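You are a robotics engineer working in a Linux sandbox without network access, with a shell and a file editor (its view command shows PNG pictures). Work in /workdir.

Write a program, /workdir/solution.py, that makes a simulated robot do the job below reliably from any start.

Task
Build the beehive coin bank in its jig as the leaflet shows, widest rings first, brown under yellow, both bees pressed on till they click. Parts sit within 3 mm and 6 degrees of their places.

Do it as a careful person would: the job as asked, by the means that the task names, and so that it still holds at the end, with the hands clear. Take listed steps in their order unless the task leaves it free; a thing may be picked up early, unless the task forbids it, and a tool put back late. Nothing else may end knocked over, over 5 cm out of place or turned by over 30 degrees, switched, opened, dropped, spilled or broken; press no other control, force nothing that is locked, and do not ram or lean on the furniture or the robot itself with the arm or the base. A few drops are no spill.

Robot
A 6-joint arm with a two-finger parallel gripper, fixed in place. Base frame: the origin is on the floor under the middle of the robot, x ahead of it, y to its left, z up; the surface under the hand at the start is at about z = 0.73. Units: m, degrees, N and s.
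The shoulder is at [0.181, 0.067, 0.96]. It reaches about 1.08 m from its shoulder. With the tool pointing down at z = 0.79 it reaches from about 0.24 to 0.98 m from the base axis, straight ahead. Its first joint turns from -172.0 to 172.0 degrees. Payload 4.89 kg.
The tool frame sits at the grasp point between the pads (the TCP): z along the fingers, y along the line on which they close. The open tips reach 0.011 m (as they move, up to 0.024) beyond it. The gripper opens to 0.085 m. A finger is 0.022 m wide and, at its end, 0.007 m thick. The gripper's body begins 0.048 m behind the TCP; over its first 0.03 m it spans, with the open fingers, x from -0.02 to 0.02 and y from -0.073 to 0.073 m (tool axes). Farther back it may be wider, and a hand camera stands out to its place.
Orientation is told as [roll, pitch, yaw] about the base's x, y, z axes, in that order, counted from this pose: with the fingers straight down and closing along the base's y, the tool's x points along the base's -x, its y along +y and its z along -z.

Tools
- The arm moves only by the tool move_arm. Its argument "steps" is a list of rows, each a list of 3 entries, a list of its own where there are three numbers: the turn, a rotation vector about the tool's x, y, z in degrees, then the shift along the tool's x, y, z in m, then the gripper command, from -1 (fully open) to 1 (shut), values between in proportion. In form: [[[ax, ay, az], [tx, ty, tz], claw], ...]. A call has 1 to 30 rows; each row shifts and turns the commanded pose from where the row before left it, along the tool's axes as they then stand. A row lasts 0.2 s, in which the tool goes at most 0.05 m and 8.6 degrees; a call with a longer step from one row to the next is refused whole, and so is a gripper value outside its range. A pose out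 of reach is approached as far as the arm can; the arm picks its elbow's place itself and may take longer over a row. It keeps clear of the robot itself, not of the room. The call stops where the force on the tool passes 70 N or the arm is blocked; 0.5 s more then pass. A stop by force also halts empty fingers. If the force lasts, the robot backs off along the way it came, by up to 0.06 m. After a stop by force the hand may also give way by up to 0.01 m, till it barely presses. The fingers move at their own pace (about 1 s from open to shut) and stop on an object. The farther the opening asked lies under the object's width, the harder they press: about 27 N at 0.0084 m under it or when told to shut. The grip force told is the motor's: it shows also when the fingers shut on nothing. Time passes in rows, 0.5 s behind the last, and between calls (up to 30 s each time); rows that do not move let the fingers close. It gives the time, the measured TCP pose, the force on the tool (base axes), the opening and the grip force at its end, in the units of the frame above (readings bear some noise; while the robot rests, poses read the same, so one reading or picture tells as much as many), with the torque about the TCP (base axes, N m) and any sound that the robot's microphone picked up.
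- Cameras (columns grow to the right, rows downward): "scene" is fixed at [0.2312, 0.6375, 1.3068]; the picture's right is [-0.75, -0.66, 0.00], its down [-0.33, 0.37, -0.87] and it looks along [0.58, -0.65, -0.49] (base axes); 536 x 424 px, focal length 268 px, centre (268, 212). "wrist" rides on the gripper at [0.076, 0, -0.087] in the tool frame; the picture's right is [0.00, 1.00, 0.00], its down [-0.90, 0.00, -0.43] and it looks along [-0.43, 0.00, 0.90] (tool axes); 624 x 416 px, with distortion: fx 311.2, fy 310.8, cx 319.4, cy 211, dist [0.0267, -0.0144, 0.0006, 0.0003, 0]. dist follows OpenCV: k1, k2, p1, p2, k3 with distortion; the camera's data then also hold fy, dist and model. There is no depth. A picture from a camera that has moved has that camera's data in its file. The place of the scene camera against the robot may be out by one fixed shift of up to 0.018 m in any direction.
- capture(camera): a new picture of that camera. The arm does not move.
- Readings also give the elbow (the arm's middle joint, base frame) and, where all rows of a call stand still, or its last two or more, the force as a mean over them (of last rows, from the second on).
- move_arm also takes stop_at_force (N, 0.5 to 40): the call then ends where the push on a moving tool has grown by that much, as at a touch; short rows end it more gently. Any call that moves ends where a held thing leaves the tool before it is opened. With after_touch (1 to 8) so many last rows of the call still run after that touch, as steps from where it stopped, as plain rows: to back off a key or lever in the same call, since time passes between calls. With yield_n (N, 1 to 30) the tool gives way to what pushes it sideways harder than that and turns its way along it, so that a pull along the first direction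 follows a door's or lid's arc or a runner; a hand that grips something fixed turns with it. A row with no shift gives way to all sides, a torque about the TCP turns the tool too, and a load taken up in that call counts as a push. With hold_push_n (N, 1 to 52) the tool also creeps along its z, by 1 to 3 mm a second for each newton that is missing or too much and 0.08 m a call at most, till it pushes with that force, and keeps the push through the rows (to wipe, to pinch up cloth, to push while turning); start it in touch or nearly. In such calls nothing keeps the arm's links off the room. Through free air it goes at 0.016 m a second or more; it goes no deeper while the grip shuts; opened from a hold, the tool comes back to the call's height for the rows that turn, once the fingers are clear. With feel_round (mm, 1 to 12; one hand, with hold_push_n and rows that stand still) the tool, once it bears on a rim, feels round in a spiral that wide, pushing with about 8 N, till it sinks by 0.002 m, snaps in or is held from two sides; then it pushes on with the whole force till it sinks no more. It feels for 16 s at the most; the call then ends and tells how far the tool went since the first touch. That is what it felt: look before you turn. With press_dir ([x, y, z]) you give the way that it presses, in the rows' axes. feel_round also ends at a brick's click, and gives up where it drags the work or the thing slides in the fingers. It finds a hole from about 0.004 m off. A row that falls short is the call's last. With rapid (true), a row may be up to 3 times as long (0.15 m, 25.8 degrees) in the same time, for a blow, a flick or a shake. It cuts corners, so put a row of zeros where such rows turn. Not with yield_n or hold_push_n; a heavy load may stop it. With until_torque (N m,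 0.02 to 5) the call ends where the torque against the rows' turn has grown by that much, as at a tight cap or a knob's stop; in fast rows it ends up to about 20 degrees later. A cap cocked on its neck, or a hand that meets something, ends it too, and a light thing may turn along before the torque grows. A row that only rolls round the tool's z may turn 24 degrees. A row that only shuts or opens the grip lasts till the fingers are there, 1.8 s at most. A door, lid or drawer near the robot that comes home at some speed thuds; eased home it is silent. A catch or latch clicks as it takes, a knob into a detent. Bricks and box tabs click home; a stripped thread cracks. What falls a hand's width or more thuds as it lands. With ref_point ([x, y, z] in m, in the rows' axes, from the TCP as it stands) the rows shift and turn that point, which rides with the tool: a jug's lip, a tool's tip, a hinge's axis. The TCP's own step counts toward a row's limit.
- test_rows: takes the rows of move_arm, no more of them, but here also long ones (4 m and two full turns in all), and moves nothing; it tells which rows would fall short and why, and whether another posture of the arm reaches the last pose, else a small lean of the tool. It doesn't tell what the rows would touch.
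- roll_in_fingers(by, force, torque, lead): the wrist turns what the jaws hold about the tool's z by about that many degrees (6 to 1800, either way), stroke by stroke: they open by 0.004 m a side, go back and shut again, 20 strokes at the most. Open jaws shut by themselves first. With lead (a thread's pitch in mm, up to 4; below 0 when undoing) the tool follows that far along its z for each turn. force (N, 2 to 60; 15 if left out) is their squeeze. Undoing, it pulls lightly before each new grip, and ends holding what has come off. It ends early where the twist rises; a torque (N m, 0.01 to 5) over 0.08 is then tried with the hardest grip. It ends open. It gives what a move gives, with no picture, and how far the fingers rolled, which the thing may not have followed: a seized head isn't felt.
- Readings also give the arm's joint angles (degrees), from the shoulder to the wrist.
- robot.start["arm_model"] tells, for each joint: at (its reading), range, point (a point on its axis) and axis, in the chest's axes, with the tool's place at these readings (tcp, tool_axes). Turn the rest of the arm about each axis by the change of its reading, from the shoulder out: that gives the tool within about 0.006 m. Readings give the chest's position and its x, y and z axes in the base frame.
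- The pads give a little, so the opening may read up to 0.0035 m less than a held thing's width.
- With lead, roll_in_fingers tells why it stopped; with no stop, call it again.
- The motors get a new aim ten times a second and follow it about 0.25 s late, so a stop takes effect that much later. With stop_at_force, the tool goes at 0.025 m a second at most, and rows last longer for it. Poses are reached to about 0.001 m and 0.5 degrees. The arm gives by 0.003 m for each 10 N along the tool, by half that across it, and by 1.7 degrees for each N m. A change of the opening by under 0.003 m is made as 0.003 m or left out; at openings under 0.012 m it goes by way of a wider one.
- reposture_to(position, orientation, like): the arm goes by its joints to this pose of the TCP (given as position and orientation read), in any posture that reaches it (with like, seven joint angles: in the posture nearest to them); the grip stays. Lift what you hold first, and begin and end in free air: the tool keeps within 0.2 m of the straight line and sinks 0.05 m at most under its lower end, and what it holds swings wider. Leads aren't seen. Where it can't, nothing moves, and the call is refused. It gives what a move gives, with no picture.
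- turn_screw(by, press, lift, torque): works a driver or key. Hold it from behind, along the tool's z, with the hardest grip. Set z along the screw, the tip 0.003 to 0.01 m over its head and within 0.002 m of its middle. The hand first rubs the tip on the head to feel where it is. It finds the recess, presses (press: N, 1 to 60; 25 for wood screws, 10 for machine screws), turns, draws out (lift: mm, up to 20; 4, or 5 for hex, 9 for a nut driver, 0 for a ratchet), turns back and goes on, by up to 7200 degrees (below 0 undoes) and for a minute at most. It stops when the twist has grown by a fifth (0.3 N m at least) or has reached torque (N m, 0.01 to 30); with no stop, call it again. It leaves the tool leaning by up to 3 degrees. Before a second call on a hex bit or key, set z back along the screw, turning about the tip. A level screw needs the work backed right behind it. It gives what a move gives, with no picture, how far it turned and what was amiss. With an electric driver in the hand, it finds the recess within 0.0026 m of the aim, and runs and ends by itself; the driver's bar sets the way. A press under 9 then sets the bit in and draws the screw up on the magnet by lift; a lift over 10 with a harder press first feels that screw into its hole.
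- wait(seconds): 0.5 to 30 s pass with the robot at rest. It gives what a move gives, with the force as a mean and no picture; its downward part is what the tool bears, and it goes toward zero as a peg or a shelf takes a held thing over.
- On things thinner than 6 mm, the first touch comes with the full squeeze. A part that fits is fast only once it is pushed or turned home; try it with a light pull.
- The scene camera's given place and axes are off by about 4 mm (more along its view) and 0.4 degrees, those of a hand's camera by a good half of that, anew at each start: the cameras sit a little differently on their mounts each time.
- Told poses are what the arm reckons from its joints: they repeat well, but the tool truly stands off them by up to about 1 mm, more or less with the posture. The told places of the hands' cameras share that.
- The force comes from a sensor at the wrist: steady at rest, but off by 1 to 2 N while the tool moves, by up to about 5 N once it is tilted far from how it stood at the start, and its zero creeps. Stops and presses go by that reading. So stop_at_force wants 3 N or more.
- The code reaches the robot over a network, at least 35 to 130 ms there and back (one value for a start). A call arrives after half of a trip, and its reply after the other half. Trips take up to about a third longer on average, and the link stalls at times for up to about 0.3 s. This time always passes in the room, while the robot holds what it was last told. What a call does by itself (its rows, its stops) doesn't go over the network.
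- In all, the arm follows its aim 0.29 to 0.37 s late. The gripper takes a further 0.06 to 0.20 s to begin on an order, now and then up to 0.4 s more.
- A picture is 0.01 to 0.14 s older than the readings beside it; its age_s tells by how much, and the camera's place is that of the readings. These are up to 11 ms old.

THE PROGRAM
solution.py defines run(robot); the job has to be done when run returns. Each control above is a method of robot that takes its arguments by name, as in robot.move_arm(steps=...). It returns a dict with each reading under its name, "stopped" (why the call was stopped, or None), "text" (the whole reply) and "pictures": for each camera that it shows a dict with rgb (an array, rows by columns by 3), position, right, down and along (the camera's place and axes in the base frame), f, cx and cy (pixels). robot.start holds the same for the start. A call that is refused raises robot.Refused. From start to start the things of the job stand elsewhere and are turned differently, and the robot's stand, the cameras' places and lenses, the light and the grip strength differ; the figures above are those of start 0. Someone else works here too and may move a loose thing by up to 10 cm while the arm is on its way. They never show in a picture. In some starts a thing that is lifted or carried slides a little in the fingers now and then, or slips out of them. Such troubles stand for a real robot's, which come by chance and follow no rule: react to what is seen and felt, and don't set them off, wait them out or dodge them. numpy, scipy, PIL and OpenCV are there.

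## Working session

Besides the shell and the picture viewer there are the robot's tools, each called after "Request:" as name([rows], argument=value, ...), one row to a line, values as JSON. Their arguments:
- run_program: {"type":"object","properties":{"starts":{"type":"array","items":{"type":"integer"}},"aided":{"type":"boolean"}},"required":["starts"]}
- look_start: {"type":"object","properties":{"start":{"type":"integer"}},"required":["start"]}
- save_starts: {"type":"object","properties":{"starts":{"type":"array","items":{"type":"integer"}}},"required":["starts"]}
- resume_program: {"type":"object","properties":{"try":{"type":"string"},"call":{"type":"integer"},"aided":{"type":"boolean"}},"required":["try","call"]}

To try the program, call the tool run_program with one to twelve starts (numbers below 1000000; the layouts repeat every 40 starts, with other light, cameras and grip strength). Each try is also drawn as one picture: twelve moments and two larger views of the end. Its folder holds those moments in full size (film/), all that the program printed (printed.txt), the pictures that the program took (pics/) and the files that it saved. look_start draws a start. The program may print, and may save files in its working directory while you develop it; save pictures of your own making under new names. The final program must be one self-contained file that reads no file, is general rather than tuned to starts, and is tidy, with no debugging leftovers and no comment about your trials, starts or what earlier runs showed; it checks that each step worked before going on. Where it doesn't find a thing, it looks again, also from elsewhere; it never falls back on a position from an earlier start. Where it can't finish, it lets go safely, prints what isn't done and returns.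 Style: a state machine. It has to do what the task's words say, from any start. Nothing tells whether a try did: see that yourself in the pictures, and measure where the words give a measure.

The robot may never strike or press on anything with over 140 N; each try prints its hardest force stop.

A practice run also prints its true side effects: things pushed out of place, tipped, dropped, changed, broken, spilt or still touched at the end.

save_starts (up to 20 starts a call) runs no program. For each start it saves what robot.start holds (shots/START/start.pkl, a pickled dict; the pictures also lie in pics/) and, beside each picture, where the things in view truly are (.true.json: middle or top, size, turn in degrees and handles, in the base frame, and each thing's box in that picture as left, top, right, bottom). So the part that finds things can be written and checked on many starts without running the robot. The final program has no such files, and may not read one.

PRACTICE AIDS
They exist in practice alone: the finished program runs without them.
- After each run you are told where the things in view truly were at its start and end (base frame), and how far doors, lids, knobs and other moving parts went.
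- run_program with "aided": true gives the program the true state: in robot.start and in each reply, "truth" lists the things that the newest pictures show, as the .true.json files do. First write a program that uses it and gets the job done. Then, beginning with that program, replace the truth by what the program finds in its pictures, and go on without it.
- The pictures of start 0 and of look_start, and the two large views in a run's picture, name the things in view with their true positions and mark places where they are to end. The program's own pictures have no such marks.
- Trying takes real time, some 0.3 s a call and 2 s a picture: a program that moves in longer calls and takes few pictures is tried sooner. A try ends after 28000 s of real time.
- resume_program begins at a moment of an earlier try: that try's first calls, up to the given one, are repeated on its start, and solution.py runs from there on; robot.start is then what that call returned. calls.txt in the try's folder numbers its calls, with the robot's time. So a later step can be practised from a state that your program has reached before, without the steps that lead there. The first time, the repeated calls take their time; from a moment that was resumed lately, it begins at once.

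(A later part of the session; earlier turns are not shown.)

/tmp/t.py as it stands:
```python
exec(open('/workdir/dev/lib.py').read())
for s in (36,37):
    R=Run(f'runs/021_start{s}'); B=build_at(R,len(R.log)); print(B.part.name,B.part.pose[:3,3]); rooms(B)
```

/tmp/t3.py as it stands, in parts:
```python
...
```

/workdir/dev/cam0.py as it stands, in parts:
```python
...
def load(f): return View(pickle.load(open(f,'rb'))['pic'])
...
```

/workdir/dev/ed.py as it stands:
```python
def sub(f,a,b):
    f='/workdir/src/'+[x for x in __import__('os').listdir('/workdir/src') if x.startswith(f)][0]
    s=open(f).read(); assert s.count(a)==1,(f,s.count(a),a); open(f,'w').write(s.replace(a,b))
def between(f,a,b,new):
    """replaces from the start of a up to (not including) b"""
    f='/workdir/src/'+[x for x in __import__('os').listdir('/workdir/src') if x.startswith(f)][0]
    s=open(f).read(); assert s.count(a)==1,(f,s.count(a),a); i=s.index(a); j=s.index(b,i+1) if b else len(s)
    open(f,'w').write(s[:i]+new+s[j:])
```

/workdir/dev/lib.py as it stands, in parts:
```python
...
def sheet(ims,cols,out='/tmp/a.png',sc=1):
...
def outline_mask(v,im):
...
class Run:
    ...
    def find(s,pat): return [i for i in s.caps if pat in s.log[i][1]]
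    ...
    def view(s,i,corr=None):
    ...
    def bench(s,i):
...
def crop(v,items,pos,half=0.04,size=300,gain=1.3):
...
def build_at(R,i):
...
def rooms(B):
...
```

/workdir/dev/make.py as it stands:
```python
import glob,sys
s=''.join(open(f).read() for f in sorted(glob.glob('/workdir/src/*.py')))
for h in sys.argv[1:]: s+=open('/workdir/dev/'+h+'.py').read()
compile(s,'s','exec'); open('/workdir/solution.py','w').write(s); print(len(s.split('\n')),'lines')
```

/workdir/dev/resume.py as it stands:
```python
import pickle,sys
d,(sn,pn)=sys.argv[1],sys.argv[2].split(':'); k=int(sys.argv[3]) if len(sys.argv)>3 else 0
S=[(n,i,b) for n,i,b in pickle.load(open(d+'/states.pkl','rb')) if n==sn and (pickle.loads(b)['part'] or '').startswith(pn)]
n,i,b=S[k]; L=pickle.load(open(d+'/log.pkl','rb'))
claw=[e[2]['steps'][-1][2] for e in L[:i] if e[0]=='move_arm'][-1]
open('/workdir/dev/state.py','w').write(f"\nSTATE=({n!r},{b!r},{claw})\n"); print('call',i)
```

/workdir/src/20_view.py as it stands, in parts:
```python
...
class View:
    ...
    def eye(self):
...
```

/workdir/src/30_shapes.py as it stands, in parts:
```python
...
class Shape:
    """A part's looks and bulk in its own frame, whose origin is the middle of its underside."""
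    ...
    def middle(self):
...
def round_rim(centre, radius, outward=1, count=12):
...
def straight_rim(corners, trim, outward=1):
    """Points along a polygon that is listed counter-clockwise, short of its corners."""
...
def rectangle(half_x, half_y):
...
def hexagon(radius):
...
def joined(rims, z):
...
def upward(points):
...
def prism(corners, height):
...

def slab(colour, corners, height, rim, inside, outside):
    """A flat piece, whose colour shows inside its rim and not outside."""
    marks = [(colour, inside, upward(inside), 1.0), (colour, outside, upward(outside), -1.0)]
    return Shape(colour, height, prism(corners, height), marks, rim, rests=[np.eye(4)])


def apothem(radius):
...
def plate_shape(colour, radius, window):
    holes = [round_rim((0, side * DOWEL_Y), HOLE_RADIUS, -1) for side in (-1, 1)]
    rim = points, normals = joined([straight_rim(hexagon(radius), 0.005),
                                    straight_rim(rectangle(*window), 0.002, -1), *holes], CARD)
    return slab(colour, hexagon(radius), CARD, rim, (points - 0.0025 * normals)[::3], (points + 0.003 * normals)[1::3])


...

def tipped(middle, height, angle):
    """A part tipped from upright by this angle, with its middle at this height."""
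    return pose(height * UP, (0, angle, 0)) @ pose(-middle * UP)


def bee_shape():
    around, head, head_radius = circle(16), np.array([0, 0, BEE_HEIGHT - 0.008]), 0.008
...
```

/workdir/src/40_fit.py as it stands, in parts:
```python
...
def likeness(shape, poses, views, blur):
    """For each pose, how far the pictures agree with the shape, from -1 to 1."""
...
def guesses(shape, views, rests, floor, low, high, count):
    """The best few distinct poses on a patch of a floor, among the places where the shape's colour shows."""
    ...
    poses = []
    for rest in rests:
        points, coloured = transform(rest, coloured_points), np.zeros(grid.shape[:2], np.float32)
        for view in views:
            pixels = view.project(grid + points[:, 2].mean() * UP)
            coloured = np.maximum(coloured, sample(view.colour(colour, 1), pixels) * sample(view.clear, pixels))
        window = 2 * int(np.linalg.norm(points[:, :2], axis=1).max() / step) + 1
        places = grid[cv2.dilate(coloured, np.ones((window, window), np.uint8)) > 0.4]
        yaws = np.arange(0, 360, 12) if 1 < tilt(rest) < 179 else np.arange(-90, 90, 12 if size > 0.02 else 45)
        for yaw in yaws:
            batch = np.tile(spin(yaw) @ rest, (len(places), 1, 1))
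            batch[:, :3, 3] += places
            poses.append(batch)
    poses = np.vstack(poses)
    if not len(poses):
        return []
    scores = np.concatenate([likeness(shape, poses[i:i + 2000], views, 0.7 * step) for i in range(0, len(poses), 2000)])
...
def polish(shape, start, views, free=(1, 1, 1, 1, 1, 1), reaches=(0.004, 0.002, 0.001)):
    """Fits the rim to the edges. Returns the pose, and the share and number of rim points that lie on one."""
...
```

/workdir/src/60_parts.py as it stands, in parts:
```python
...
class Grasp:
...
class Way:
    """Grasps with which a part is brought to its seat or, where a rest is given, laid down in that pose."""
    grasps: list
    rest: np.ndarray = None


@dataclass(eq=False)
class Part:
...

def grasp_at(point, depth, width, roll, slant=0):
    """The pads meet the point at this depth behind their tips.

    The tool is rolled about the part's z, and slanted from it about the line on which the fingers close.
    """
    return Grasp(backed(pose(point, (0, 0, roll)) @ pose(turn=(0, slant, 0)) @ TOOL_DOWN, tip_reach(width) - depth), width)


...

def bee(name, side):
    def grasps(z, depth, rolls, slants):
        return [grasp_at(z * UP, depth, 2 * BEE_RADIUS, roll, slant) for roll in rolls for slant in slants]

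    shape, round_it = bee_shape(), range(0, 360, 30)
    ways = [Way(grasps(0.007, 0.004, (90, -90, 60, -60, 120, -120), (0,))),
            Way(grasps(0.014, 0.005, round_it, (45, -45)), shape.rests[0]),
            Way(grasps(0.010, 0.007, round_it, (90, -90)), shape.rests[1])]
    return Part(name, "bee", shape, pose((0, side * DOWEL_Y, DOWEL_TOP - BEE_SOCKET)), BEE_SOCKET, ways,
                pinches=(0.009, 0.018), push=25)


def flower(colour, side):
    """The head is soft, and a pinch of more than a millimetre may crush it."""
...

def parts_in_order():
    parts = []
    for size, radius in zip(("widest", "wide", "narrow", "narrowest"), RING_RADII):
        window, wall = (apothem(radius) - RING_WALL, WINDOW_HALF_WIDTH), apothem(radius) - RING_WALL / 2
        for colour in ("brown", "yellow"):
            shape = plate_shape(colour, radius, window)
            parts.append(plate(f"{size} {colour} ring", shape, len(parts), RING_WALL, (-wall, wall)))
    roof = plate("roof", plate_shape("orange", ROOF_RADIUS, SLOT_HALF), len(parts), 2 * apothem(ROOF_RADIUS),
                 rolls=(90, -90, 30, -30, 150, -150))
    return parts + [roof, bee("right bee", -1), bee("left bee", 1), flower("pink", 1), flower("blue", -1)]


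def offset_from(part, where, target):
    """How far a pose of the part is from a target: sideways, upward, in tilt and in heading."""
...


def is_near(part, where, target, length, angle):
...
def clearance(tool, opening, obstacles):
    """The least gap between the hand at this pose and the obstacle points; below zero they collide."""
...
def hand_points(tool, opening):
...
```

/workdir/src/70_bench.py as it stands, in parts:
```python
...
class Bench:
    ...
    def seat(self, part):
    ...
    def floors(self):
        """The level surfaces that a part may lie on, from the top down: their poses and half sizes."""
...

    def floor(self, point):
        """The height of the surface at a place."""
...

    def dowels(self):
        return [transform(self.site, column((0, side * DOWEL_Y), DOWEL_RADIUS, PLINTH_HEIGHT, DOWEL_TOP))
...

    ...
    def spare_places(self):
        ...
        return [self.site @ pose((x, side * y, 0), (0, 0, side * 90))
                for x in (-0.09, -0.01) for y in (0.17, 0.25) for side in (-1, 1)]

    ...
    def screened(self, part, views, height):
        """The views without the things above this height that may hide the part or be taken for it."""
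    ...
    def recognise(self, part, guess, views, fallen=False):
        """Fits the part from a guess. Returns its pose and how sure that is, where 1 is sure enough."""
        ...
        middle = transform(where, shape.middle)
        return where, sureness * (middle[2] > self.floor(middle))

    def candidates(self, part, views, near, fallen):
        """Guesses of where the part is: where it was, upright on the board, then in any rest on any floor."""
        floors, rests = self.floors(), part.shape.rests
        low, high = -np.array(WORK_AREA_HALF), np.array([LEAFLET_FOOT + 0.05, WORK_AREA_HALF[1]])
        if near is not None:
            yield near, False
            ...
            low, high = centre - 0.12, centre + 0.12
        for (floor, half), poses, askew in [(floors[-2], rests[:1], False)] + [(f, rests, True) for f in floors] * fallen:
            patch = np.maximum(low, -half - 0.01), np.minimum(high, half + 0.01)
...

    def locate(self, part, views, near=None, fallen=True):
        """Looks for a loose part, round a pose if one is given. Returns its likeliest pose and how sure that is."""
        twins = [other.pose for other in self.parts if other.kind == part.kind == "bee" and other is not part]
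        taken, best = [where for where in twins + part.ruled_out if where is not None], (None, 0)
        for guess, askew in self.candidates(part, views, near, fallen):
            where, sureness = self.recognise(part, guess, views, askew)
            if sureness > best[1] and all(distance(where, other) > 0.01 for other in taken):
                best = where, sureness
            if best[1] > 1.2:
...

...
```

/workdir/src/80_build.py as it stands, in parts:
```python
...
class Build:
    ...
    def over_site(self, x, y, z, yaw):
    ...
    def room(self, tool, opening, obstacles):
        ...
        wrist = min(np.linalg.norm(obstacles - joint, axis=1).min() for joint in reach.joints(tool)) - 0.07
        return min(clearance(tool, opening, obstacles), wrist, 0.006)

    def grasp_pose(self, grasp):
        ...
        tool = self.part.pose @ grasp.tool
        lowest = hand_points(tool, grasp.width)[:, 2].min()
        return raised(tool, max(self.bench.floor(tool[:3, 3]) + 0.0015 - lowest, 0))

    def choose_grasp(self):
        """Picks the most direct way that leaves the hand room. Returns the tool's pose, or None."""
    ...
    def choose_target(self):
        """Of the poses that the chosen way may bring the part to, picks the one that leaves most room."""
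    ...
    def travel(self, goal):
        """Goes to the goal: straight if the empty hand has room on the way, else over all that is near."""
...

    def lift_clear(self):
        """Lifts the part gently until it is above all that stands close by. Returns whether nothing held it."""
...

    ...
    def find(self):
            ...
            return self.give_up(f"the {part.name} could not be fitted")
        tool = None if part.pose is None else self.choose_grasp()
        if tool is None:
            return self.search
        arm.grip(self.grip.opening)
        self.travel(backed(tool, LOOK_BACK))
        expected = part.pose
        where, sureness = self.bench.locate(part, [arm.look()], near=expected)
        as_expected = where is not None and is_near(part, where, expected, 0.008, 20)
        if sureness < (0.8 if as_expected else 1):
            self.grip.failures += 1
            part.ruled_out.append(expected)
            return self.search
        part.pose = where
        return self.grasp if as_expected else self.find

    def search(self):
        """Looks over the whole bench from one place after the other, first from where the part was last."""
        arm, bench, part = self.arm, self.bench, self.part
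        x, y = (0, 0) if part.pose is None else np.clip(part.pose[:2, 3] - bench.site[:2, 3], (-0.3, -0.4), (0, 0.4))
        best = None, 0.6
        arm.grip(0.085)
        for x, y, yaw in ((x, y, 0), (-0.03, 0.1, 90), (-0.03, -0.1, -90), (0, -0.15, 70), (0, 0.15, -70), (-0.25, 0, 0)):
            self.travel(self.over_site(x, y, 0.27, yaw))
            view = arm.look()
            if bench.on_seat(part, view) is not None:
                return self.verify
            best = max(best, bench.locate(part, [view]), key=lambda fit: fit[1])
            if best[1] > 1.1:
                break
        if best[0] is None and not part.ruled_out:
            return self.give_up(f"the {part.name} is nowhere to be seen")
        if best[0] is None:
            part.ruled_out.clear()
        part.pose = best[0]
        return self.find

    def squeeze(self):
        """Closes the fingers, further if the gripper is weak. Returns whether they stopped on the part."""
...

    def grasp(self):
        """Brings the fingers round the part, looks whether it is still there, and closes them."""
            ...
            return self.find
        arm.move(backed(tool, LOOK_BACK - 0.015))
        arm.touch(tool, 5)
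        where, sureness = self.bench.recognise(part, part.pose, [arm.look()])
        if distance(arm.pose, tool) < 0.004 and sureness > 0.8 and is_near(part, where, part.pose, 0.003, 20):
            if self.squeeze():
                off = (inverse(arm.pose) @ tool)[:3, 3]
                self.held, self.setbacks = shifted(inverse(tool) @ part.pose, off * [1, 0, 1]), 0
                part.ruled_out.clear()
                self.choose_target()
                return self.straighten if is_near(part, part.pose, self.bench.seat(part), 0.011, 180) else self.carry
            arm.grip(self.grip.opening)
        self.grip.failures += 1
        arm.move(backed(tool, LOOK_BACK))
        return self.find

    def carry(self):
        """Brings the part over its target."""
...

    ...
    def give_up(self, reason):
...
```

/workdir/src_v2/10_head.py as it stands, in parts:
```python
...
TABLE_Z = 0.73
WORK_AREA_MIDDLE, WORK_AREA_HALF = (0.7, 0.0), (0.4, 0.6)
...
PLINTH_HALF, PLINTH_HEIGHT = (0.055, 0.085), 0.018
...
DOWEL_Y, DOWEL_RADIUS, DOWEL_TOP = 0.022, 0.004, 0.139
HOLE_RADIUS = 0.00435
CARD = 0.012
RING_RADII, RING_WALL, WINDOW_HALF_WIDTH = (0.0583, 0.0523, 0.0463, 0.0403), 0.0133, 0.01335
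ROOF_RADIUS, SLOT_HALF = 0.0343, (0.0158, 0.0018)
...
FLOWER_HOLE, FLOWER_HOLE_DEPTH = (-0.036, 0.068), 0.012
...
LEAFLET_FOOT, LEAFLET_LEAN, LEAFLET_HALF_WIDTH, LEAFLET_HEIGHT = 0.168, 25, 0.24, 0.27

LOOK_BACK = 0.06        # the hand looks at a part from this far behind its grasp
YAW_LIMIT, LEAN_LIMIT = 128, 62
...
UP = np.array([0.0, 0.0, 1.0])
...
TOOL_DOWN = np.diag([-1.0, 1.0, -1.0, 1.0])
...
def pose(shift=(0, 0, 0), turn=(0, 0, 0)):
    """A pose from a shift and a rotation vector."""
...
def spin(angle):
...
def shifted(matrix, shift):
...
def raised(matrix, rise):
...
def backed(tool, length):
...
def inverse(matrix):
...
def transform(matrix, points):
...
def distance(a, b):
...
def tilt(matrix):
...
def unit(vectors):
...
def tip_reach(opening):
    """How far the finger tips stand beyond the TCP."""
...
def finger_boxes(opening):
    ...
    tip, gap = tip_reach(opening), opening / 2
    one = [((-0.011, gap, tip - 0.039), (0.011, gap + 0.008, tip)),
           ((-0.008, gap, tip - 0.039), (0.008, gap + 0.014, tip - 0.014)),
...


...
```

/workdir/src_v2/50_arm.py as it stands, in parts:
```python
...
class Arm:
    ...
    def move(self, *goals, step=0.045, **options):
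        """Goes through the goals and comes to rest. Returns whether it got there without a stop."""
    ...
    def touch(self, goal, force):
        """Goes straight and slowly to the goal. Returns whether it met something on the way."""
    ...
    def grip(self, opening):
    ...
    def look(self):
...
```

```bash
cd /workdir && python3 - <<'E'
exec(open('/workdir/dev/ed.py').read())
sub('30','''def tipped(middle, height, angle):
    """A part tipped from upright by this angle, with its middle at this height."""
    return pose(height * UP, (0, angle, 0)) @ pose(-middle * UP)


''','')
sub('30','''def slab(colour''','''def tipped(middle, height, angle):
    """A part tipped from upright by this angle, with its middle at this height."""
    return pose(height * UP, (0, angle, 0)) @ pose(-middle * UP)


def slab(colour''')
sub('30','''    return slab(colour, hexagon(radius), CARD, rim, (points - 0.0025 * normals)[::3], (points + 0.003 * normals)[1::3])
''','''    shape = slab(colour, hexagon(radius), CARD, rim, (points - 0.0025 * normals)[::3], (points + 0.003 * normals)[1::3])
    shape.rests += [tipped(CARD / 2, apothem(radius) * np.sin(np.radians(angle)) + 0.003, -angle) @ spin(roll)
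                    for angle in (40, 70) for roll in (0, 60, 120)]
    return shape
''')
sub('40','''np.arange(0, 360, 12) if 1 < tilt(rest) < 179''','''np.arange(0, 360, 20 if size > 0.02 else 12) if 1 < tilt(rest) < 179''')
between('60','def grasp_at(','def bee(','''def grasp_at(point, depth, width, roll, slant=0, then=np.eye(4)):
    """The pads meet the point at this depth behind their tips.

    The tool is rolled about the part's z, slanted from it about the line on which the fingers close,
    and then moved in its own frame.
    """
    tool = pose(point, (0, 0, roll)) @ pose(turn=(0, slant, 0)) @ TOOL_DOWN @ then
    return Grasp(backed(tool, tip_reach(width) - depth), width)


def plate(name, shape, radius, level, ways):
    """A plate that stands on its edge is taken by its faces, and let down at a slant."""
    faces = [grasp_at(transform(spin(roll), (apothem(radius), 0, CARD / 2)), 0.012, CARD, roll, 90, spin(twist))
             for roll in range(0, 360, 60) for twist in (90, -90)]
    z = PLINTH_HEIGHT + level * CARD
    return Part(name, "plate", shape, pose(z * UP), DOWEL_TOP - z, ways + [Way(faces, shape.rests[1])],
                pinches=(0.0027, 0.009), push=6)


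def ring(name, colour, radius, level):
    """It is taken by a wall of its window; where a dowel is in the way, at a slant with the fingers' corners."""
    shape = plate_shape(colour, radius, (apothem(radius) - RING_WALL, WINDOW_HALF_WIDTH))
    walls = [(side * (apothem(radius) - RING_WALL / 2), roll) for side in (-1, 1) for roll in (90, -90)]
    upright = [grasp_at((x, 0, CARD / 2), 0.0045, RING_WALL, roll) for x, roll in walls]
    slanted = [grasp_at((x, 0, 0.0015), 0, RING_WALL, roll, side * 45, pose((side * FINGER_HALF_WIDTH, 0, 0)))
               for x, roll in walls for side in (-1, 1)]
    return plate(name, shape, radius, level, [Way(upright), Way(slanted, shape.rests[0])])


def roof(level):
    flats = [grasp_at(CARD / 2 * UP, 0.0045, 2 * apothem(ROOF_RADIUS), roll) for roll in (90, -90, 30, -30, 150, -150)]
    return plate("roof", plate_shape("orange", ROOF_RADIUS, SLOT_HALF), ROOF_RADIUS, level, [Way(flats)])


''')
between('60','def parts_in_order','def offset_from','''def parts_in_order():
    parts = []
    for size, radius in zip(("widest", "wide", "narrow", "narrowest"), RING_RADII):
        for colour in ("brown", "yellow"):
            parts.append(ring(f"{size} {colour} ring", colour, radius, len(parts)))
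    return parts + [roof(len(parts)), bee("right bee", -1), bee("left bee", 1), flower("pink", 1), flower("blue", -1)]


''')
sub('10','''LOOK_BACK = 0.06 ''','''FINGER_HALF_WIDTH = 0.011
LOOK_BACK = 0.06 ''')
sub('10','''((-0.011, gap, tip - 0.039), (0.011, gap + 0.008, tip))''','''((-FINGER_HALF_WIDTH, gap, tip - 0.039), (FINGER_HALF_WIDTH, gap + 0.008, tip))''')
between('70','    def floor(self, point)','    def dowels','''    def floor(self, points):
        """The height of the surface at each of these places."""
        offsets = abs(transform(inverse(self.site), points)[..., :2])
        return np.max([np.where((offsets < half).all(-1), floor[2, 3], TABLE_Z) for floor, half in self.floors()], axis=0)

    def headroom(self, points):
        return float((points[..., 2] - self.floor(points)).min())

''')
sub('70','''                for x in (-0.09, -0.01) for y in (0.17, 0.25) for side in (-1, 1)]''','''                for x in (-0.09, -0.025, 0.04) for y in (0.18, 0.23, 0.28) for side in (-1, 1)]''')
sub('70','''        return where, sureness * (middle[2] > self.floor(middle))''','''        possible = self.headroom(middle) > 0 and transform(inverse(self.site), middle)[0] < LEAFLET_FOOT + 0.02
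        return where, sureness * possible''')
sub('70','''        low, high = -np.array(WORK_AREA_HALF), np.array([LEAFLET_FOOT + 0.05, WORK_AREA_HALF[1]])
''','''        low, high = -np.array(WORK_AREA_HALF), np.array([LEAFLET_FOOT, WORK_AREA_HALF[1]])
        others = [(floor, poses, True) for poses in (rests[:1], rests[1:]) for floor in floors] if fallen else []
''')
sub('70','''[(floors[-2], rests[:1], False)] + [(f, rests, True) for f in floors] * fallen:''','''[(floors[-2], rests[:1], False)] + others:''')
sub('80','''        lowest = hand_points(tool, grasp.width)[:, 2].min()
        return raised(tool, max(self.bench.floor(tool[:3, 3]) + 0.0015 - lowest, 0))''','''        return raised(tool, max(0.0015 - self.bench.headroom(hand_points(tool, grasp.width)), 0))''')
sub('80','''        return min(clearance(tool, opening, obstacles), wrist, 0.006)''','''        floor = self.bench.headroom(hand_points(tool, opening)) + 0.0045
        return min(clearance(tool, opening, obstacles), wrist, floor, 0.006)''')
E
cat >> /tmp/t.py <<'E'
R=Run('runs/021_start26')
for i in R.find('search:narrowest yellow')[:6]:
    B=build_at(R,i); v=R.view(i); t=time.time(); w,s=B.bench.locate(B.part,[v]); print(s,w is not None and (transform(w,B.part.shape.middle),tilt(w)),time.time()-t)
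    if s>1: B.part.pose=w; rooms(B)
E
python3 /tmp/t.py
```

```text
wide yellow ring [0.84 0.02 0.8 ]
0 [803.51  40.94 829.38] yaw 59 lean 0 up 0.0 [-11.67  -6.89   5.99]
0 [803.51  40.94 829.38] yaw -121 lean 0 up 0.0 [-11.67  -6.89   5.99]
0 [869.96   1.46 829.38] yaw 59 lean 0 up 0.0 [-11.67  -6.79   6.  ]
0 [869.96   1.46 829.38] yaw -121 lean 0 up 0.0 [-11.67  -6.79   6.  ]
1 [798.74  32.9  830.07] yaw 59 lean 45 up 0.0 [2.58 6.   6.  ]
1 [808.29  48.98 830.07] yaw 59 lean 45 up 0.0 [-13.45  -6.97  -3.81]
1 [808.29  48.98 830.07] yaw -121 lean 45 up 0.0 [-13.45  -6.97  -3.81]
1 [798.74  32.9  830.07] yaw -121 lean 45 up 0.0 [2.58 6.   6.  ]
1 [865.18  -6.58 830.07] yaw 59 lean 45 up 0.0 [2.13 6.   6.  ]
1 [865.18  -6.58 830.07] yaw -121 lean 45 up 0.0 [2.13 6.   6.  ]
narrow yellow ring [0.77 0.07 0.83]
0 [737.72  77.94 853.38] yaw 85 lean 0 up 0.0 [-7.95  6.    6.  ]
0 [737.72  77.94 853.38] yaw -95 lean 0 up 0.0 [-7.95  6.    6.  ]
0 [804.32  71.66 853.38] yaw 85 lean 0 up 0.0 [-4.54 -2.54  1.31]
0 [804.32  71.66 853.38] yaw -95 lean 0 up 0.0 [-4.54 -2.54  1.31]
1 [736.84  68.63 854.07] yaw 85 lean 45 up 0.0 [-4.43  2.16  6.  ]
1 [738.59  87.25 854.07] yaw 85 lean 45 up 0.0 [2.2 6.  6. ]
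1 [738.59  87.25 854.07] yaw -95 lean 45 up 0.0 [2.2 6.  6. ]
1 [736.84  68.63 854.07] yaw -95 lean 45 up 0.0 [-4.43  2.16  6.  ]
1 [803.44  62.35 854.07] yaw 85 lean 45 up 0.0 [-4.43  1.61  1.61]
1 [805.19  80.97 854.07] yaw 85 lean 45 up 0.0 [-2.54  3.82  6.  ]
1 [805.19  80.97 854.07] yaw -95 lean 45 up 0.0 [-2.54  3.82  6.  ]
1 [803.44  62.35 854.07] yaw -95 lean 45 up 0.0 [-4.43  1.61  1.61]
0.6340579710144928 (array([0.76, 0.05, 0.89]), 10.567740481255079) 6.408853530883789
0.6796690307328606 (array([0.78, 0.06, 0.86]), 28.375988650444896) 2.476492166519165
0.591016548463357 (array([0.78, 0.04, 0.87]), 26.900130352844844) 2.6064140796661377
0.8897569444444445 (array([0.79, 0.17, 0.79]), 72.80403828630772) 7.514385938644409
0.977366255144033 (array([0.79, 0.06, 0.89]), 66.014189521462) 7.073483228683472
1.075268817204301 (array([0.77, 0.05, 0.89]), 29.02108401466786) 6.13984227180481
0 [739.5   53.67 890.44] yaw 89 lean 29 up 0.0 [6. 6. 6.]
0 [739.5   53.67 890.44] yaw -91 lean 29 up 0.0 [6. 6. 6.]
0 [788.91  53.17 917.85] yaw 89 lean 29 up 0.0 [5.25 6.   6.  ]
0 [788.91  53.17 917.85] yaw -91 lean 29 up 0.0 [5.25 6.   6.  ]
1 [739.06  44.32 891.07] yaw 102 lean 52 up 0.0 [6. 6. 6.]
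1 [739.28  63.02 891.01] yaw 77 lean 52 up 0.0 [6. 6. 6.]
1 [739.28  63.02 891.01] yaw -103 lean 52 up 0.0 [6. 6. 6.]
1 [739.06  44.32 891.07] yaw -78 lean 52 up 0.0 [6. 6. 6.]
1 [788.46  43.83 918.48] yaw 102 lean 52 up 0.0 [6. 6. 6.]
1 [788.68  62.53 918.42] yaw 77 lean 52 up 0.0 [6. 6. 6.]
1 [788.68  62.53 918.42] yaw -103 lean 52 up 0.0 [6. 6. 6.]
1 [788.46  43.83 918.48] yaw -78 lean 52 up 0.0 [6. 6. 6.]
```

```bash
cd /workdir && cat > /tmp/t.py <<'E'
exec(open('/workdir/dev/lib.py').read())
R=Run('runs/021_start26'); ids=R.find('search:narrowest yellow')[:6]; B=build_at(R,ids[0]); b=B.bench; p=B.part; sh=p.shape
V=[R.view(i) for i in ids]
P=pose((0.782,0.05,0.887),(0,-75,0))@pose(-sh.middle)
w,sh_,h=polish(sh,P,[V[0],V[5]]); print(transform(w,sh.middle),tilt(w),sh_,h)
ims=[]
for v in V:
    sv=b.screened(p,[v],0.852); G=guesses(sh,sv,sh.rests[1:],b.floors()[0][0],(-0.04,-0.045),(0.04,0.045),5)
    print(f'{likeness(sh,w[None],sv,0.001)[0]:.2f} {likeness(sh,w[None],sv,0.004)[0]:.2f}',polish(sh,w,sv)[1:],polish(sh,w,[v])[1:],[(int(tilt(g)),int(np.degrees(np.arccos(g[:3,2]@w[:3,2]))),int(1000*np.linalg.norm(transform(g,sh.middle)-transform(w,sh.middle))),round(float(likeness(sh,g[None],sv,0.004)[0]),2)) for g in G])
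    ims.append(crop(v,[(sh,w)],transform(w,sh.middle),0.06,200)); v.image=outline_mask(sv[0],np.repeat(v.colour('yellow')[...,None],3,2)*200); ims.append(crop(v,[],transform(w,sh.middle),0.06,200))
sheet(ims[::2]+ims[1::2],6)
E
python3 /tmp/t.py
```

```text
[0.78 0.05 0.89] 74.78058031832965 0.6018518518518519 130
0.50 0.18 (0.8205128205128205, 64) (0.896551724137931, 104) [(40, 112, 27, 0.23), (40, 38, 14, 0.22), (40, 38, 17, 0.22), (40, 71, 21, 0.21), (40, 38, 17, 0.2)]
0.31 0.17 (0.7924528301886793, 42) (0.7846153846153846, 51) [(39, 34, 15, 0.29), (39, 47, 11, 0.28), (39, 106, 12, 0.27), (39, 105, 17, 0.25), (40, 47, 18, 0.25)]
0.28 0.17 (0.9322033898305084, 55) (0.9253731343283582, 62) [(40, 112, 17, 0.28), (40, 47, 10, 0.27), (39, 106, 17, 0.26), (39, 58, 14, 0.25), (40, 96, 20, 0.25)]
0.21 0.10 (0.8173076923076923, 85) (0.8448275862068966, 98) [(70, 4, 8, 0.2), (70, 19, 9, 0.19), (70, 75, 14, 0.18), (39, 47, 45, 0.17), (70, 139, 3, 0.17)]
0.18 0.06 (0.7731958762886598, 75) (0.7758620689655172, 90) [(70, 4, 8, 0.22), (70, 4, 8, 0.21), (39, 59, 48, 0.18), (70, 20, 11, 0.18), (70, 139, 10, 0.16)]
0.46 0.14 (0.9655172413793104, 56) (0.97, 97) [(40, 38, 12, 0.32), (70, 56, 10, 0.29), (70, 37, 13, 0.28), (40, 47, 19, 0.26), (70, 38, 7, 0.25)]
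```

View /tmp/a.png

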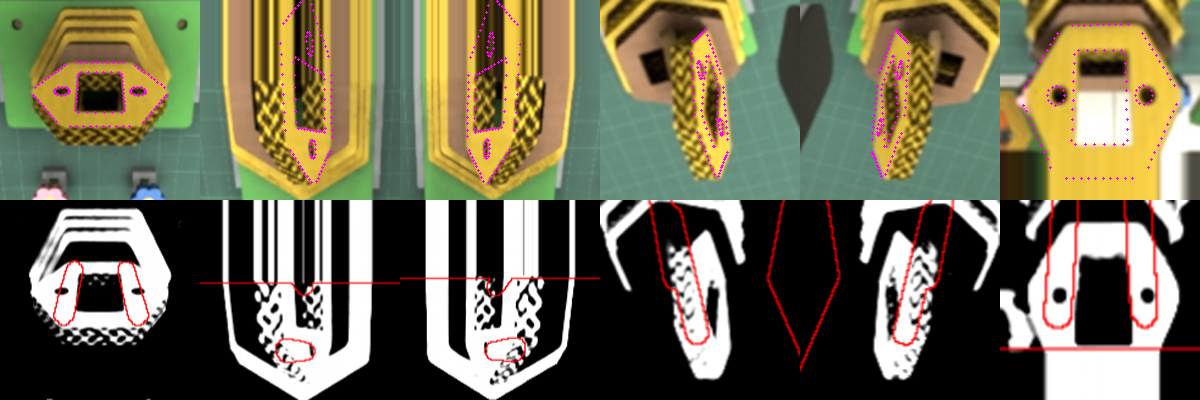

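```bash
cd /workdir && python3 - <<'E'
exec(open('/workdir/dev/ed.py').read())
between('30','def slab(colour','def apothem','')
between('30','def plate_shape(','def bee_shape','''def plate_shape(colour, radius, window):
    """Its colour shows inside its rim, and not outside, except on the walls that face the eye."""
    holes = [round_rim((0, side * DOWEL_Y), HOLE_RADIUS, -1) for side in (-1, 1)]
    foot, outward = straight_rim(hexagon(radius), 0.005)
    rim = points, normals = joined([(foot, outward), straight_rim(rectangle(*window), 0.002, -1), *holes], CARD)
    marks = [(colour, (points - 0.0025 * normals)[::3], upward(points)[::3], 1.0),
             (colour, (points + 0.003 * normals)[1::3], unit(UP - 0.7 * normals)[1::3], -1.0),
             (colour, (foot + 0.003 * outward)[::4], outward[::4], -0.6)]
    rests = [np.eye(4)] + [tipped(CARD / 2, apothem(radius) * np.sin(np.radians(angle)) + 0.003, -angle) @ spin(roll)
                           for angle in (40, 70) for roll in (0, 60, 120)]
    return Shape(colour, CARD, prism(hexagon(radius), CARD), marks, rim, rests=rests)


def plinth_shape():
    corners = rectangle(*PLINTH_HALF)
    holes = [round_rim((FLOWER_HOLE[0], side * FLOWER_HOLE[1]), HOLE_RADIUS, -1) for side in (-1, 1)]
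    points, normals = joined([straight_rim(corners, 0.009)], PLINTH_HEIGHT)
    margins = np.resize([0.004, 0.016, 0.010], len(points))[:, None] * normals
    marks = [("green", (points - margins)[::2], upward(points)[::2], 1.0),
             ("green", (points + margins)[1::2], upward(points)[1::2], -1.0)]
    rim = joined([straight_rim(corners, 0.009), *holes], PLINTH_HEIGHT)
    return Shape("green", PLINTH_HEIGHT, prism(corners, PLINTH_HEIGHT), marks, rim, rests=[np.eye(4)])


''')
E
cat >> /tmp/t.py <<'E'
for v in V:
    t=time.time(); q,s=b.locate(p,[v]); print(round(s,2),q is not None and (transform(q,sh.middle),tilt(q)),time.time()-t)
E
python3 /tmp/t.py;  python3 /tmp/t3.py
```

```text
[0.78 0.05 0.89] 74.78058031832965 0.6018518518518519 130
0.58 0.29 (0.8205128205128205, 64) (0.896551724137931, 104) [(70, 93, 27, 0.33), (70, 93, 27, 0.33), (70, 93, 27, 0.31), (40, 112, 27, 0.29), (70, 37, 13, 0.28)]
0.36 0.20 (0.7924528301886793, 42) (0.7846153846153846, 51) [(70, 4, 13, 0.42), (70, 4, 13, 0.41), (70, 4, 7, 0.35), (70, 20, 16, 0.34), (70, 57, 9, 0.33)]
0.24 0.16 (0.9322033898305084, 55) (0.9253731343283582, 62) [(70, 4, 10, 0.4), (70, 4, 10, 0.36), (70, 4, 10, 0.32), (70, 37, 15, 0.31), (40, 112, 17, 0.31)]
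-0.04 -0.09 (0.8173076923076923, 85) (0.8448275862068966, 98) [(70, 139, 7, 0.34), (70, 139, 3, 0.33), (70, 19, 5, 0.29), (70, 139, 7, 0.29), (70, 19, 10, 0.28)]
0.19 -0.09 (0.7731958762886598, 75) (0.7758620689655172, 90) [(70, 139, 3, 0.3), (70, 139, 10, 0.3), (70, 20, 8, 0.29), (70, 139, 7, 0.28), (70, 20, 11, 0.28)]
0.46 0.14 (0.9655172413793104, 56) (0.97, 97) [(70, 76, 62, 0.35), (39, 85, 18, 0.33), (40, 38, 12, 0.31), (70, 76, 54, 0.3), (39, 85, 18, 0.3)]
0.79 (array([0.78, 0.05, 0.89]), 74.9164797830237) 7.146846771240234
0.6 (array([0.78, 0.06, 0.87]), 26.74428325585957) 2.72947096824646
0.59 (array([0.78, 0.04, 0.87]), 26.69327304906101) 4.031893968582153
0.81 (array([0.78, 0.11, 0.84]), 74.31581557247621) 8.552163124084473
0.84 (array([ 0.79, -0.03,  0.83]), 67.9195898402283) 10.442148685455322
0.98 (array([0.77, 0.05, 0.89]), 31.92695655598509) 8.077597856521606
widest brown ring 1.38 [-0.  0.  0.] 2.2
widest yellow ring 1.39 [ 0. -0.  0.] 2.1
wide brown ring 1.38 [-0.  0.  0.] 2.0
wide yellow ring 1.38 [0. 0. 0.] 2.1
narrow brown ring 1.39 [-0.  0.  0.] 2.0
narrow yellow ring 1.39 [-0. -0.  0.] 2.4
narrowest brown ring 1.39 [ 0. -0.  0.] 1.9
narrowest yellow ring 1.39 [-0.   -0.01 -0.01] 2.0
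roof 1.39 [-0. -0.  0.] 0.4
right bee 1.29 [-0.05 -0.09  0.  ] 0.6
left bee 1.21 [ 0.02 -0.63  0.  ] 0.7
pink flower 1.41 [ 0. -0.  0.] 1.3
blue flower 1.34 [ 0. -0.  0.] 1.3
search:wide b 1.3888888888888888 [0.9  0.22 0.75] 8.537736462515939e-07 0.6400446891784668
find:right bee 1.1299649227838893 [ 0.67 -0.03  0.75] 8.537736462515939e-07 5.24788761138916
find:pink 1.4866137022839088 [0.9  0.   0.75] 0.0 0.2597172260284424
[0.81 0.07 0.75]
```

```bash
cd /workdir && cat > /tmp/t.py <<'E'
exec(open('/workdir/dev/lib.py').read())
R=Run('runs/021_start26'); ids=R.find('search:narrowest yellow')[:6]; B=build_at(R,ids[0]); b=B.bench; p=B.part; sh=p.shape
V=[R.view(i) for i in ids]
for k in range(1,6):
    out=[]; t=time.time()
    for g,a in b.candidates(p,[V[k]],None,True):
        w,s=b.recognise(p,g,V[:k+1],a); out.append((s,transform(w,sh.middle),tilt(w)))
    out.sort(key=lambda o:-o[0]); print(k,[(round(float(o[0]),2),o[1],int(o[2])) for o in out[:3]],time.time()-t)
E
python3 /tmp/t.py
```

```text
1 [(0.46, array([0.78, 0.04, 0.85]), 30), (0.45, array([0.78, 0.06, 0.88]), 74), (0.44, array([0.78, 0.06, 0.86]), 12)] 3.4996752738952637
2 [(0.4, array([0.78, 0.04, 0.89]), 73), (0.39, array([0.78, 0.06, 0.86]), 27), (0.37, array([0.78, 0.04, 0.88]), 71)] 5.22681188583374
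3 [(0.5, array([0.78, 0.05, 0.89]), 71), (0.45, array([0.78, 0.05, 0.89]), 69), (0.33, array([0.78, 0.06, 0.88]), 59)] 13.903155088424683
4 [(0.48, array([0.78, 0.05, 0.89]), 69), (0.47, array([0.78, 0.05, 0.89]), 70), (0.28, array([0.78, 0.07, 0.89]), 58)] 15.422426700592041
5 [(0.57, array([0.78, 0.05, 0.89]), 74), (0.23, array([0.77, 0.06, 0.88]), 47), (0.22, array([0.78, 0.06, 0.87]), 31)] 17.12795352935791
```

```bash
cd /workdir && cat > /tmp/t.py <<'E'
exec(open('/workdir/dev/lib.py').read())
R=Run('runs/021_start26'); ids=R.find('search:narrowest yellow')[:6]; B=build_at(R,ids[0]); b=B.bench; p=B.part; sh=p.shape
V=[R.view(i) for i in ids]
for variant in (0,1):
  if variant: sh.marks=[sh.marks[0],(sh.marks[1][0],sh.marks[1][1],upward(sh.marks[1][1]),-1.0)]
  for ks in ((0,3,4),(0,1,2),(0,1,2,3,4,5)):
    out=[]; t=time.time(); W=[V[k] for k in ks]
    for g,a in b.candidates(p,W,None,True):
        w,s=b.recognise(p,g,W,a); out.append((s,transform(w,sh.middle),tilt(w)))
    out.sort(key=lambda o:-o[0]); print(variant,ks,[(round(float(o[0]),2),o[1],int(o[2])) for o in out[:3]],len(out),time.time()-t)
E
python3 /tmp/t.py
```

```text
0 (0, 3, 4) [(0.65, array([0.79, 0.05, 0.89]), 64), (0.62, array([0.78, 0.05, 0.89]), 65), (0.54, array([0.78, 0.05, 0.89]), 65)] 20 31.946083784103394
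0 (0, 1, 2) [(0.4, array([0.78, 0.04, 0.89]), 73), (0.36, array([0.78, 0.06, 0.88]), 71), (0.35, array([0.77, 0.05, 0.88]), 16)] 18 16.19084882736206
0 (0, 1, 2, 3, 4, 5) [(0.61, array([0.78, 0.05, 0.89]), 74), (0.5, array([0.78, 0.05, 0.88]), 68), (0.49, array([0.78, 0.05, 0.89]), 72)] 8 52.84926891326904
1 (0, 3, 4) [(0.37, array([0.78, 0.05, 0.9 ]), 80), (0.35, array([0.79, 0.09, 0.8 ]), 60), (0.31, array([0.78, 0.04, 0.89]), 69)] 14 21.97339630126953
1 (0, 1, 2) [(0.34, array([0.77, 0.05, 0.89]), 27), (0.33, array([0.77, 0.04, 0.9 ]), 60), (0.32, array([0.77, 0.05, 0.88]), 41)] 8 10.837436437606812
1 (0, 1, 2, 3, 4, 5) [(0.33, array([0.78, 0.06, 0.89]), 70), (0.22, array([0.77, 0.04, 0.87]), 46), (0.21, array([0.77, 0.07, 0.88]), 47)] 4 40.105910539627075
```

```bash
cd /workdir && python3 - <<'E'
exec(open('/workdir/dev/ed.py').read())
between('80','    def search(self)','    def squeeze','''    def search(self):
        """Looks over the middle of the bench, first from where the part was last, and then farther out."""
        arm, bench, part, views = self.arm, self.bench, self.part, []
        x, y = (0, 0) if part.pose is None else np.clip(part.pose[:2, 3] - bench.site[:2, 3], (-0.3, -0.3), (-0.02, 0.3))
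        arm.grip(0.085)
        for spots, enough in ((((x, y, 0), (-0.03, 0, 90), (-0.03, 0, -90)), 0.9),
                              (((-0.03, -0.2, -90), (-0.22, 0, 0), (-0.03, 0.2, 90)), 0.35)):
            for x, y, yaw in spots:
                self.travel(self.over_site(x, y, 0.27, yaw))
                views.append(arm.look())
            if bench.on_seat(part, views[0]) is not None:
                return self.verify
            where, sureness = bench.locate(part, views)
            if sureness > enough:
                part.pose = where
                return self.find
        if not part.ruled_out:
            return self.give_up(f"the {part.name} is nowhere to be seen")
        part.ruled_out.clear()
        return self.search

''')
between('80','        tool = None if part.pose is None','    def search(self)','''        tool = None if part.pose is None else self.choose_grasp()
        if tool is None:
            return self.search
        arm.grip(self.grip.opening)
        self.travel(backed(tool, LOOK_BACK))
        if self.way.edge_on:
            return self.grasp
        expected = part.pose
        where, sureness = self.bench.locate(part, [arm.look()], near=expected)
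        as_expected = where is not None and is_near(part, where, expected, 0.008, 20)
        if sureness < (0.8 if as_expected else 1):
            self.grip.failures += 1
            part.ruled_out.append(expected)
            return self.search
        part.pose = where
        return self.grasp if as_expected else self.find

''')
between('80','        arm.move(backed(tool, LOOK_BACK - 0.015))','    def carry','''        arm.move(backed(tool, LOOK_BACK - 0.015))
        arm.touch(tool, 5)
        if distance(arm.pose, tool) < 0.004 and (self.way.edge_on or self.lies_still()):
            if self.squeeze():
                off = (inverse(arm.pose) @ tool)[:3, 3]
                self.held, self.setbacks = shifted(inverse(tool) @ part.pose, off * [1, 0, 1]), 0
                part.ruled_out.clear()
                self.choose_target()
                on_seat = self.way.rest is None and is_near(part, part.pose, self.bench.seat(part), 0.011, 180)
                return self.straighten if on_seat else self.carry
            arm.grip(self.grip.opening)
        self.grip.failures += 1
        arm.move(backed(tool, LOOK_BACK))
        return self.search if self.way.edge_on else self.find

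''')
s=open('/workdir/src/80_build.py').read(); i=s.index('    def squeeze'); j=s.index('    def grasp(self)'); sq=s[i:j]
s=s[:i]+s[j:]; k=s.index('    def lift_clear')
s=s[:k]+'''    def lies_still(self):
        """Looks whether the part is still where it was seen."""
        where, sureness = self.bench.recognise(self.part, self.part.pose, [self.arm.look()])
        return sureness > 0.8 and is_near(self.part, where, self.part.pose, 0.003, 20)

'''+sq+s[k:]
open('/workdir/src/80_build.py','w').write(s)
sub('60','''    rest: np.ndarray = None
''','''    rest: np.ndarray = None
    edge_on: bool = False       # the hand's camera cannot make the part out from these grasps
''')
sub('60','Way(faces, shape.rests[1])','Way(faces, shape.rests[1], edge_on=True)')
sub('70','''        taken, best = [where for where in twins + part.ruled_out if where is not None], (None, 0)
''','''        best = None, 0
''')
sub('70','''        twins = [other.pose for other in self.parts if other.kind == part.kind == "bee" and other is not part]
''','''        twins = [other.pose for other in self.parts
                 if other.kind == part.kind == "bee" and other is not part and other.pose is not None]
''')
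sub('70','''            if sureness > best[1] and all(distance(where, other) > 0.01 for other in taken):
''','''            if sureness > best[1] and not (any(is_near(part, where, other, 0.012, 180) for other in twins)
                                           or any(is_near(part, where, other, 0.006, 20) for other in part.ruled_out)):
''')
E
python3 dev/resume.py runs/021_start26 'search:narrowest yellow'; cat > dev/x4.py <<'E'

def AFTER(spy,b,name,state):
    return None if name=='next_part' else state
E
python3 dev/make.py hook state x4; grep -c . runs/021_start26/calls.txt; python3 - <<'E'
import pickle
L=pickle.load(open('/workdir/runs/021_start26/log.pkl','rb')); print(len(L),[ (i,e[3]['clock']) for i,e in enumerate(L) if e[1]=='search:narrowest yellow ring'][:1])
E
sed -n 235,262p runs/021_start26/calls.txt | cut -c1-100
```

```text
call 275
1452 lines
560
235 459.1 s move_arm
236 459.2 s capture
237 460.5 s move_arm
238 463.2 s move_arm
239 463.3 s capture
240 469.1 s move_arm
241 470.2 s move_arm
242 472.3 s move_arm
243 475.1 s move_arm
244 475.2 s capture
245 476.4 s move_arm
246 480.2 s move_arm
247 481.3 s move_arm
248 482.6 s move_arm
249 483.7 s move_arm
250 485.2 s move_arm
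251 485.3 s capture
252 486.5 s move_arm
253 493.2 s move_arm
254 493.3 s capture
255 494.6 s move_arm
256 497.3 s move_arm
257 497.4 s capture
258 503.2 s move_arm
259 504.3 s move_arm
260 508.8 s move_arm
261 510.1 s move_arm
262 511.3 s move_armTraceback (most recent call last):
  File "<stdin>", line 2, in <module>
KeyError: 'clock'
```

```bash
cd /workdir && python3 - <<'E'
s=open('dev/resume.py').read()
s=s.replace("; print('call',i)","""
j=max(k for k in range(i) if L[k][0]=='move_arm'); C=[l.split() for l in open(d+'/calls.txt')]
c=min((c for c in C if c[3]=='move_arm'),key=lambda c:abs(float(c[1])-L[j][3]['clock'])); print('call',int(c[0])+i-1-j)""")
open('dev/resume.py','w').write(s)
E
python3 dev/resume.py runs/021_start26 'search:narrowest yellow'; python3 dev/make.py hook state x4
```

```text
call 283
1452 lines
```

Request:
resume_program(try="021_start26", call=283, aided=true)

```text
start 26: the program ran to its end; ended at 655 s after 43 calls; force stops 0; side effects: none; picture: runs/022_start26/film.png
truly, at the start (base frame, m): widest brown ring middle [0.835, -0.233, 0.756], turned -90.0 degrees; widest yellow ring middle [0.835, 0.333, 0.756], turned -90.0 degrees; wide brown ring middle [0.898, 0.222, 0.756], turned -90.0 degrees; wide yellow ring middle [0.898, -0.122, 0.756], turned -90.0 degrees; narrow brown ring middle [0.75, -0.122, 0.756], turned -90.0 degrees; narrow yellow ring middle [0.75, 0.222, 0.756], turned -90.0 degrees; narrowest brown ring middle [0.69, 0.333, 0.756], turned -90.0 degrees; narrowest yellow ring middle [0.69, -0.233, 0.756], turned -90.0 degrees; slotted hive roof middle [0.672, 0.05, 0.756], turned -90.0 degrees; pink card flower middle [0.905, 0.005, 0.776], turned -90.0 degrees; blue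 card flower middle [0.905, 0.095, 0.776], turned -90.0 degrees; bee cap middle [0.672, 0.132, 0.763], turned -90.0 degrees; bee cap middle [0.672, -0.032, 0.763], turned -90.0 degrees; hive plinth middle [0.79, 0.05, 0.82], turned -90.0 degrees; beehive board middle [0.79, 0.05, 0.747], turned -90.0 degrees
truly, at the end (base frame, m): widest brown ring middle [0.791, 0.05, 0.774], turned -90.0 degrees; widest yellow ring middle [0.791, 0.051, 0.786], turned -90.0 degrees; wide brown ring middle [0.79, 0.05, 0.798], turned -90.0 degrees; wide yellow ring middle [0.791, 0.05, 0.81], turned -90.0 degrees; narrow brown ring middle [0.79, 0.049, 0.822], turned -90.0 degrees; narrow yellow ring middle [0.791, 0.051, 0.834], turned -90.0 degrees; narrowest brown ring middle [0.791, 0.05, 0.846], turned -90.0 degrees; narrowest yellow ring middle [0.791, 0.05, 0.858], turned -90.0 degrees; slotted hive roof middle [0.67, 0.048, 0.756], turned -92.0 degrees; pink card flower middle [0.905, 0.005, 0.776], turned -90.0 degrees; blue card flower middle [0.905, 0.095, 0.776], turned -90.0 degrees; bee cap middle [0.672, 0.132, 0.763], turned -90.0 degrees; bee cap middle [0.672, -0.032, 0.763], turned -90.0 degrees; hive plinth middle [0.79, 0.05, 0.82], turned -90.0 degrees; beehive board middle [0.79, 0.05, 0.747], turned -90.0 degrees; beehive leaflet middle [1.061, 0.058, 0.863], turned -90.0 degrees
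narrowest yellow ring sea fin gra car rec sea fin gra car ali ins ver nex
last:  None ['roof']
```

```bash
cd /workdir && cut -c1-170 runs/022_start26/trace.txt | head -30; python3 dev/resume.py runs/021_start36 'search:wide yellow'; python3 dev/make.py hook state x4
```

```text
   7  557.0 cpu 5.5 search:narrowest yellow ring     w85.2 f0.1 err [-1.1  1.1 -1.7] yaw 0.5 tilt 74.6/75 
   9  570.4 cpu 0.1 find:narrowest yellow ring       w28.0 f0.0 err [-1.1  1.1 -1.7] yaw 0.5 tilt 74.6/75 
  13  580.9 cpu 0.1 grasp:narrowest yellow ring      w12.0 f21.0 held [-0.5 -6.  46.9]  
  15  587.5 cpu 0.0 carry:narrowest yellow ring      w2.8 f0.0 held [-0.5 -6.  46.9]  ['thud']
  19  592.3 cpu 0.0 recover:narrowest yellow ring    w21.6 f0.0  
  26  605.6 cpu23.2 search:narrowest yellow ring     w85.2 f0.0 err [-0.5  1.2 -0.8] yaw 0.7 tilt 0.0/0 
  29  634.4 cpu 0.3 find:narrowest yellow ring       w30.0 f0.1 err [-0.3  1.2 -0.8] yaw 0.7 tilt 0.0/0 
  34  641.0 cpu 0.2 grasp:narrowest yellow ring      w12.8 f18.6 held [  0.2 -28.3  25.5]  
  35  645.2 cpu 0.0 carry:narrowest yellow ring      w12.8 f18.5 held [  0.2 -28.3  25.5]  
  36  645.2 cpu 0.1 align:narrowest yellow ring      w12.8 f18.5 held [ -1.3 -27.2  25.5] err [-1.3  0.8 -1. ] yaw 0.5 tilt 0.1/0 
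  41  653.4 cpu 0.0 insert:narrowest yellow ring     w22.8 f0.0  
  43  654.9 cpu 0.1 verify:narrowest yellow ring     w22.8 f0.0  
  43  654.9 cpu 0.0 next_part:narrowest yellow ring  w22.8 f0.0  
call 116
1452 lines
```

```bash
cd /workdir && cat > dev/calls.py <<'E'
import pickle,sys
L=pickle.load(open(sys.argv[1]+'/log.pkl','rb'))
for i in range(int(sys.argv[2]),min(int(sys.argv[3]),len(L))):
    n,tag,kw,r=L[i]
    if n=='capture': print(i,tag[:14],'look'); continue
    print(i,tag[:14],len(kw.get('steps',[])),{k[:4]:v for k,v in kw.items() if k not in('steps','press_dir')} or '',[round(x*1000) for x in r['position']],[round(x) for x in r['orientation']],'w',r['gripper_width'],r['finger_force'],'F',r['wrist_force'],(r['stopped'] or '')[:60],r.get('heard') or '')
E
python3 dev/calls.py runs/022_start26 8 19; python3 - <<'E'
import pickle
L=pickle.load(open('/workdir/runs/022_start26/log.pkl','rb'))
print([ (t['centre'],t['tilt']) for t in L[24][3].get('truth',L[25][3].get('truth')) if t['name'].startswith('narrowest y')])
for r in L[14][2]['steps']: print([round(x,1) for x in r[0]],[round(x*1000) for x in r[1]],end='; ')
E
```

```text
8 find:narrowest 26  [809, 50, 989] [15, 0, 91] w 0.028 0.0 F [-0.5, 0.2, 0.2]  
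9 grasp:narrowes 2  [806, 51, 974] [15, 0, 90] w 0.028 0.0 F [0.2, 0.5, 0.7]  
10 grasp:narrowes 9 {'stop': 5} [793, 51, 930] [15, 0, 90] w 0.028 0.0 F [-0.2, -0.1, 0.7]  
11 grasp:narrowes 1  [793, 51, 931] [15, 0, 90] w 0.012 6.4 F [-0.3, 0.0, 0.8]  
12 grasp:narrowes 1  [793, 51, 931] [15, 0, 90] w 0.012 21.0 F [-0.1, 0.2, 0.7]  
13 carry:narrowes 9 {'stop': 10} [794, 51, 973] [15, 0, 90] w 0.012 20.4 F [-0.3, 0.1, -0.2]  
14 carry:narrowes 23  [768, -197, 987] [48, 0, 7] w 0.0028 0.0 F [-0.1, 2.1, 1.0] stopped in row 17: the held thing left the tool; the command thud
15 recover:narrow 2  [768, -197, 987] [47, 0, 7] w 0.0028 0.1 F [0.0, 2.2, 1.3]  
16 recover:narrow 1  [768, -197, 987] [47, 0, 7] w 0.0216 0.1 F [-0.3, 2.4, 1.1]  
17 recover:narrow 3 {'stop': 8} [768, -203, 993] [47, 0, 7] w 0.0216 0.0 F [-0.1, 2.3, 1.0]  
18 recover:narrow 2  [772, -228, 1016] [47, 0, 7] w 0.0216 0.0 F [-0.4, 2.2, 1.0]  
[([0.75, -0.118, 0.756], 0)]
[0.0, 0.0, -0.0] [0, 4, -13]; [-0.0, -0.0, 0.0] [0, 0, 0]; [-2.1, -1.6, 5.4] [17, 2, 0]; [-2.1, -1.8, 5.3] [17, 0, 0]; [-2.1, -2.0, 5.3] [17, -1, -1]; [-2.1, -2.2, 5.2] [16, -3, -1]; [-2.1, -2.4, 5.1] [16, -4, -2]; [-2.1, -2.6, 5.0] [16, -6, -3]; [-2.1, -2.8, 4.9] [15, -7, -4]; [-2.2, -2.9, 4.8] [14, -8, -5]; [-2.2, -3.1, 4.7] [13, -9, -6]; [-2.2, -3.3, 4.6] [12, -10, -7]; [-2.2, -3.5, 4.4] [11, -10, -8]; [-2.2, -3.6, 4.3] [9, -11, -9]; [-2.2, -3.8, 4.2] [8, -11, -10]; [-2.2, -3.9, 4.0] [7, -11, -11]; [-2.2, -4.1, 3.9] [5, -11, -11]; [-2.2, -4.2, 3.7] [3, -11, -12]; [-0.0, 0.0, 0.0] [0, 0, 0]; [0.0, 0.0, -0.0] [0, -34, 28]; [0.0, 0.0, 0.0] [0, -34, 28]; [0.0, 0.0, 0.0] [0, -34, 28]; [-0.0, -0.0, 0.0] [0, 0, 0]; 
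```

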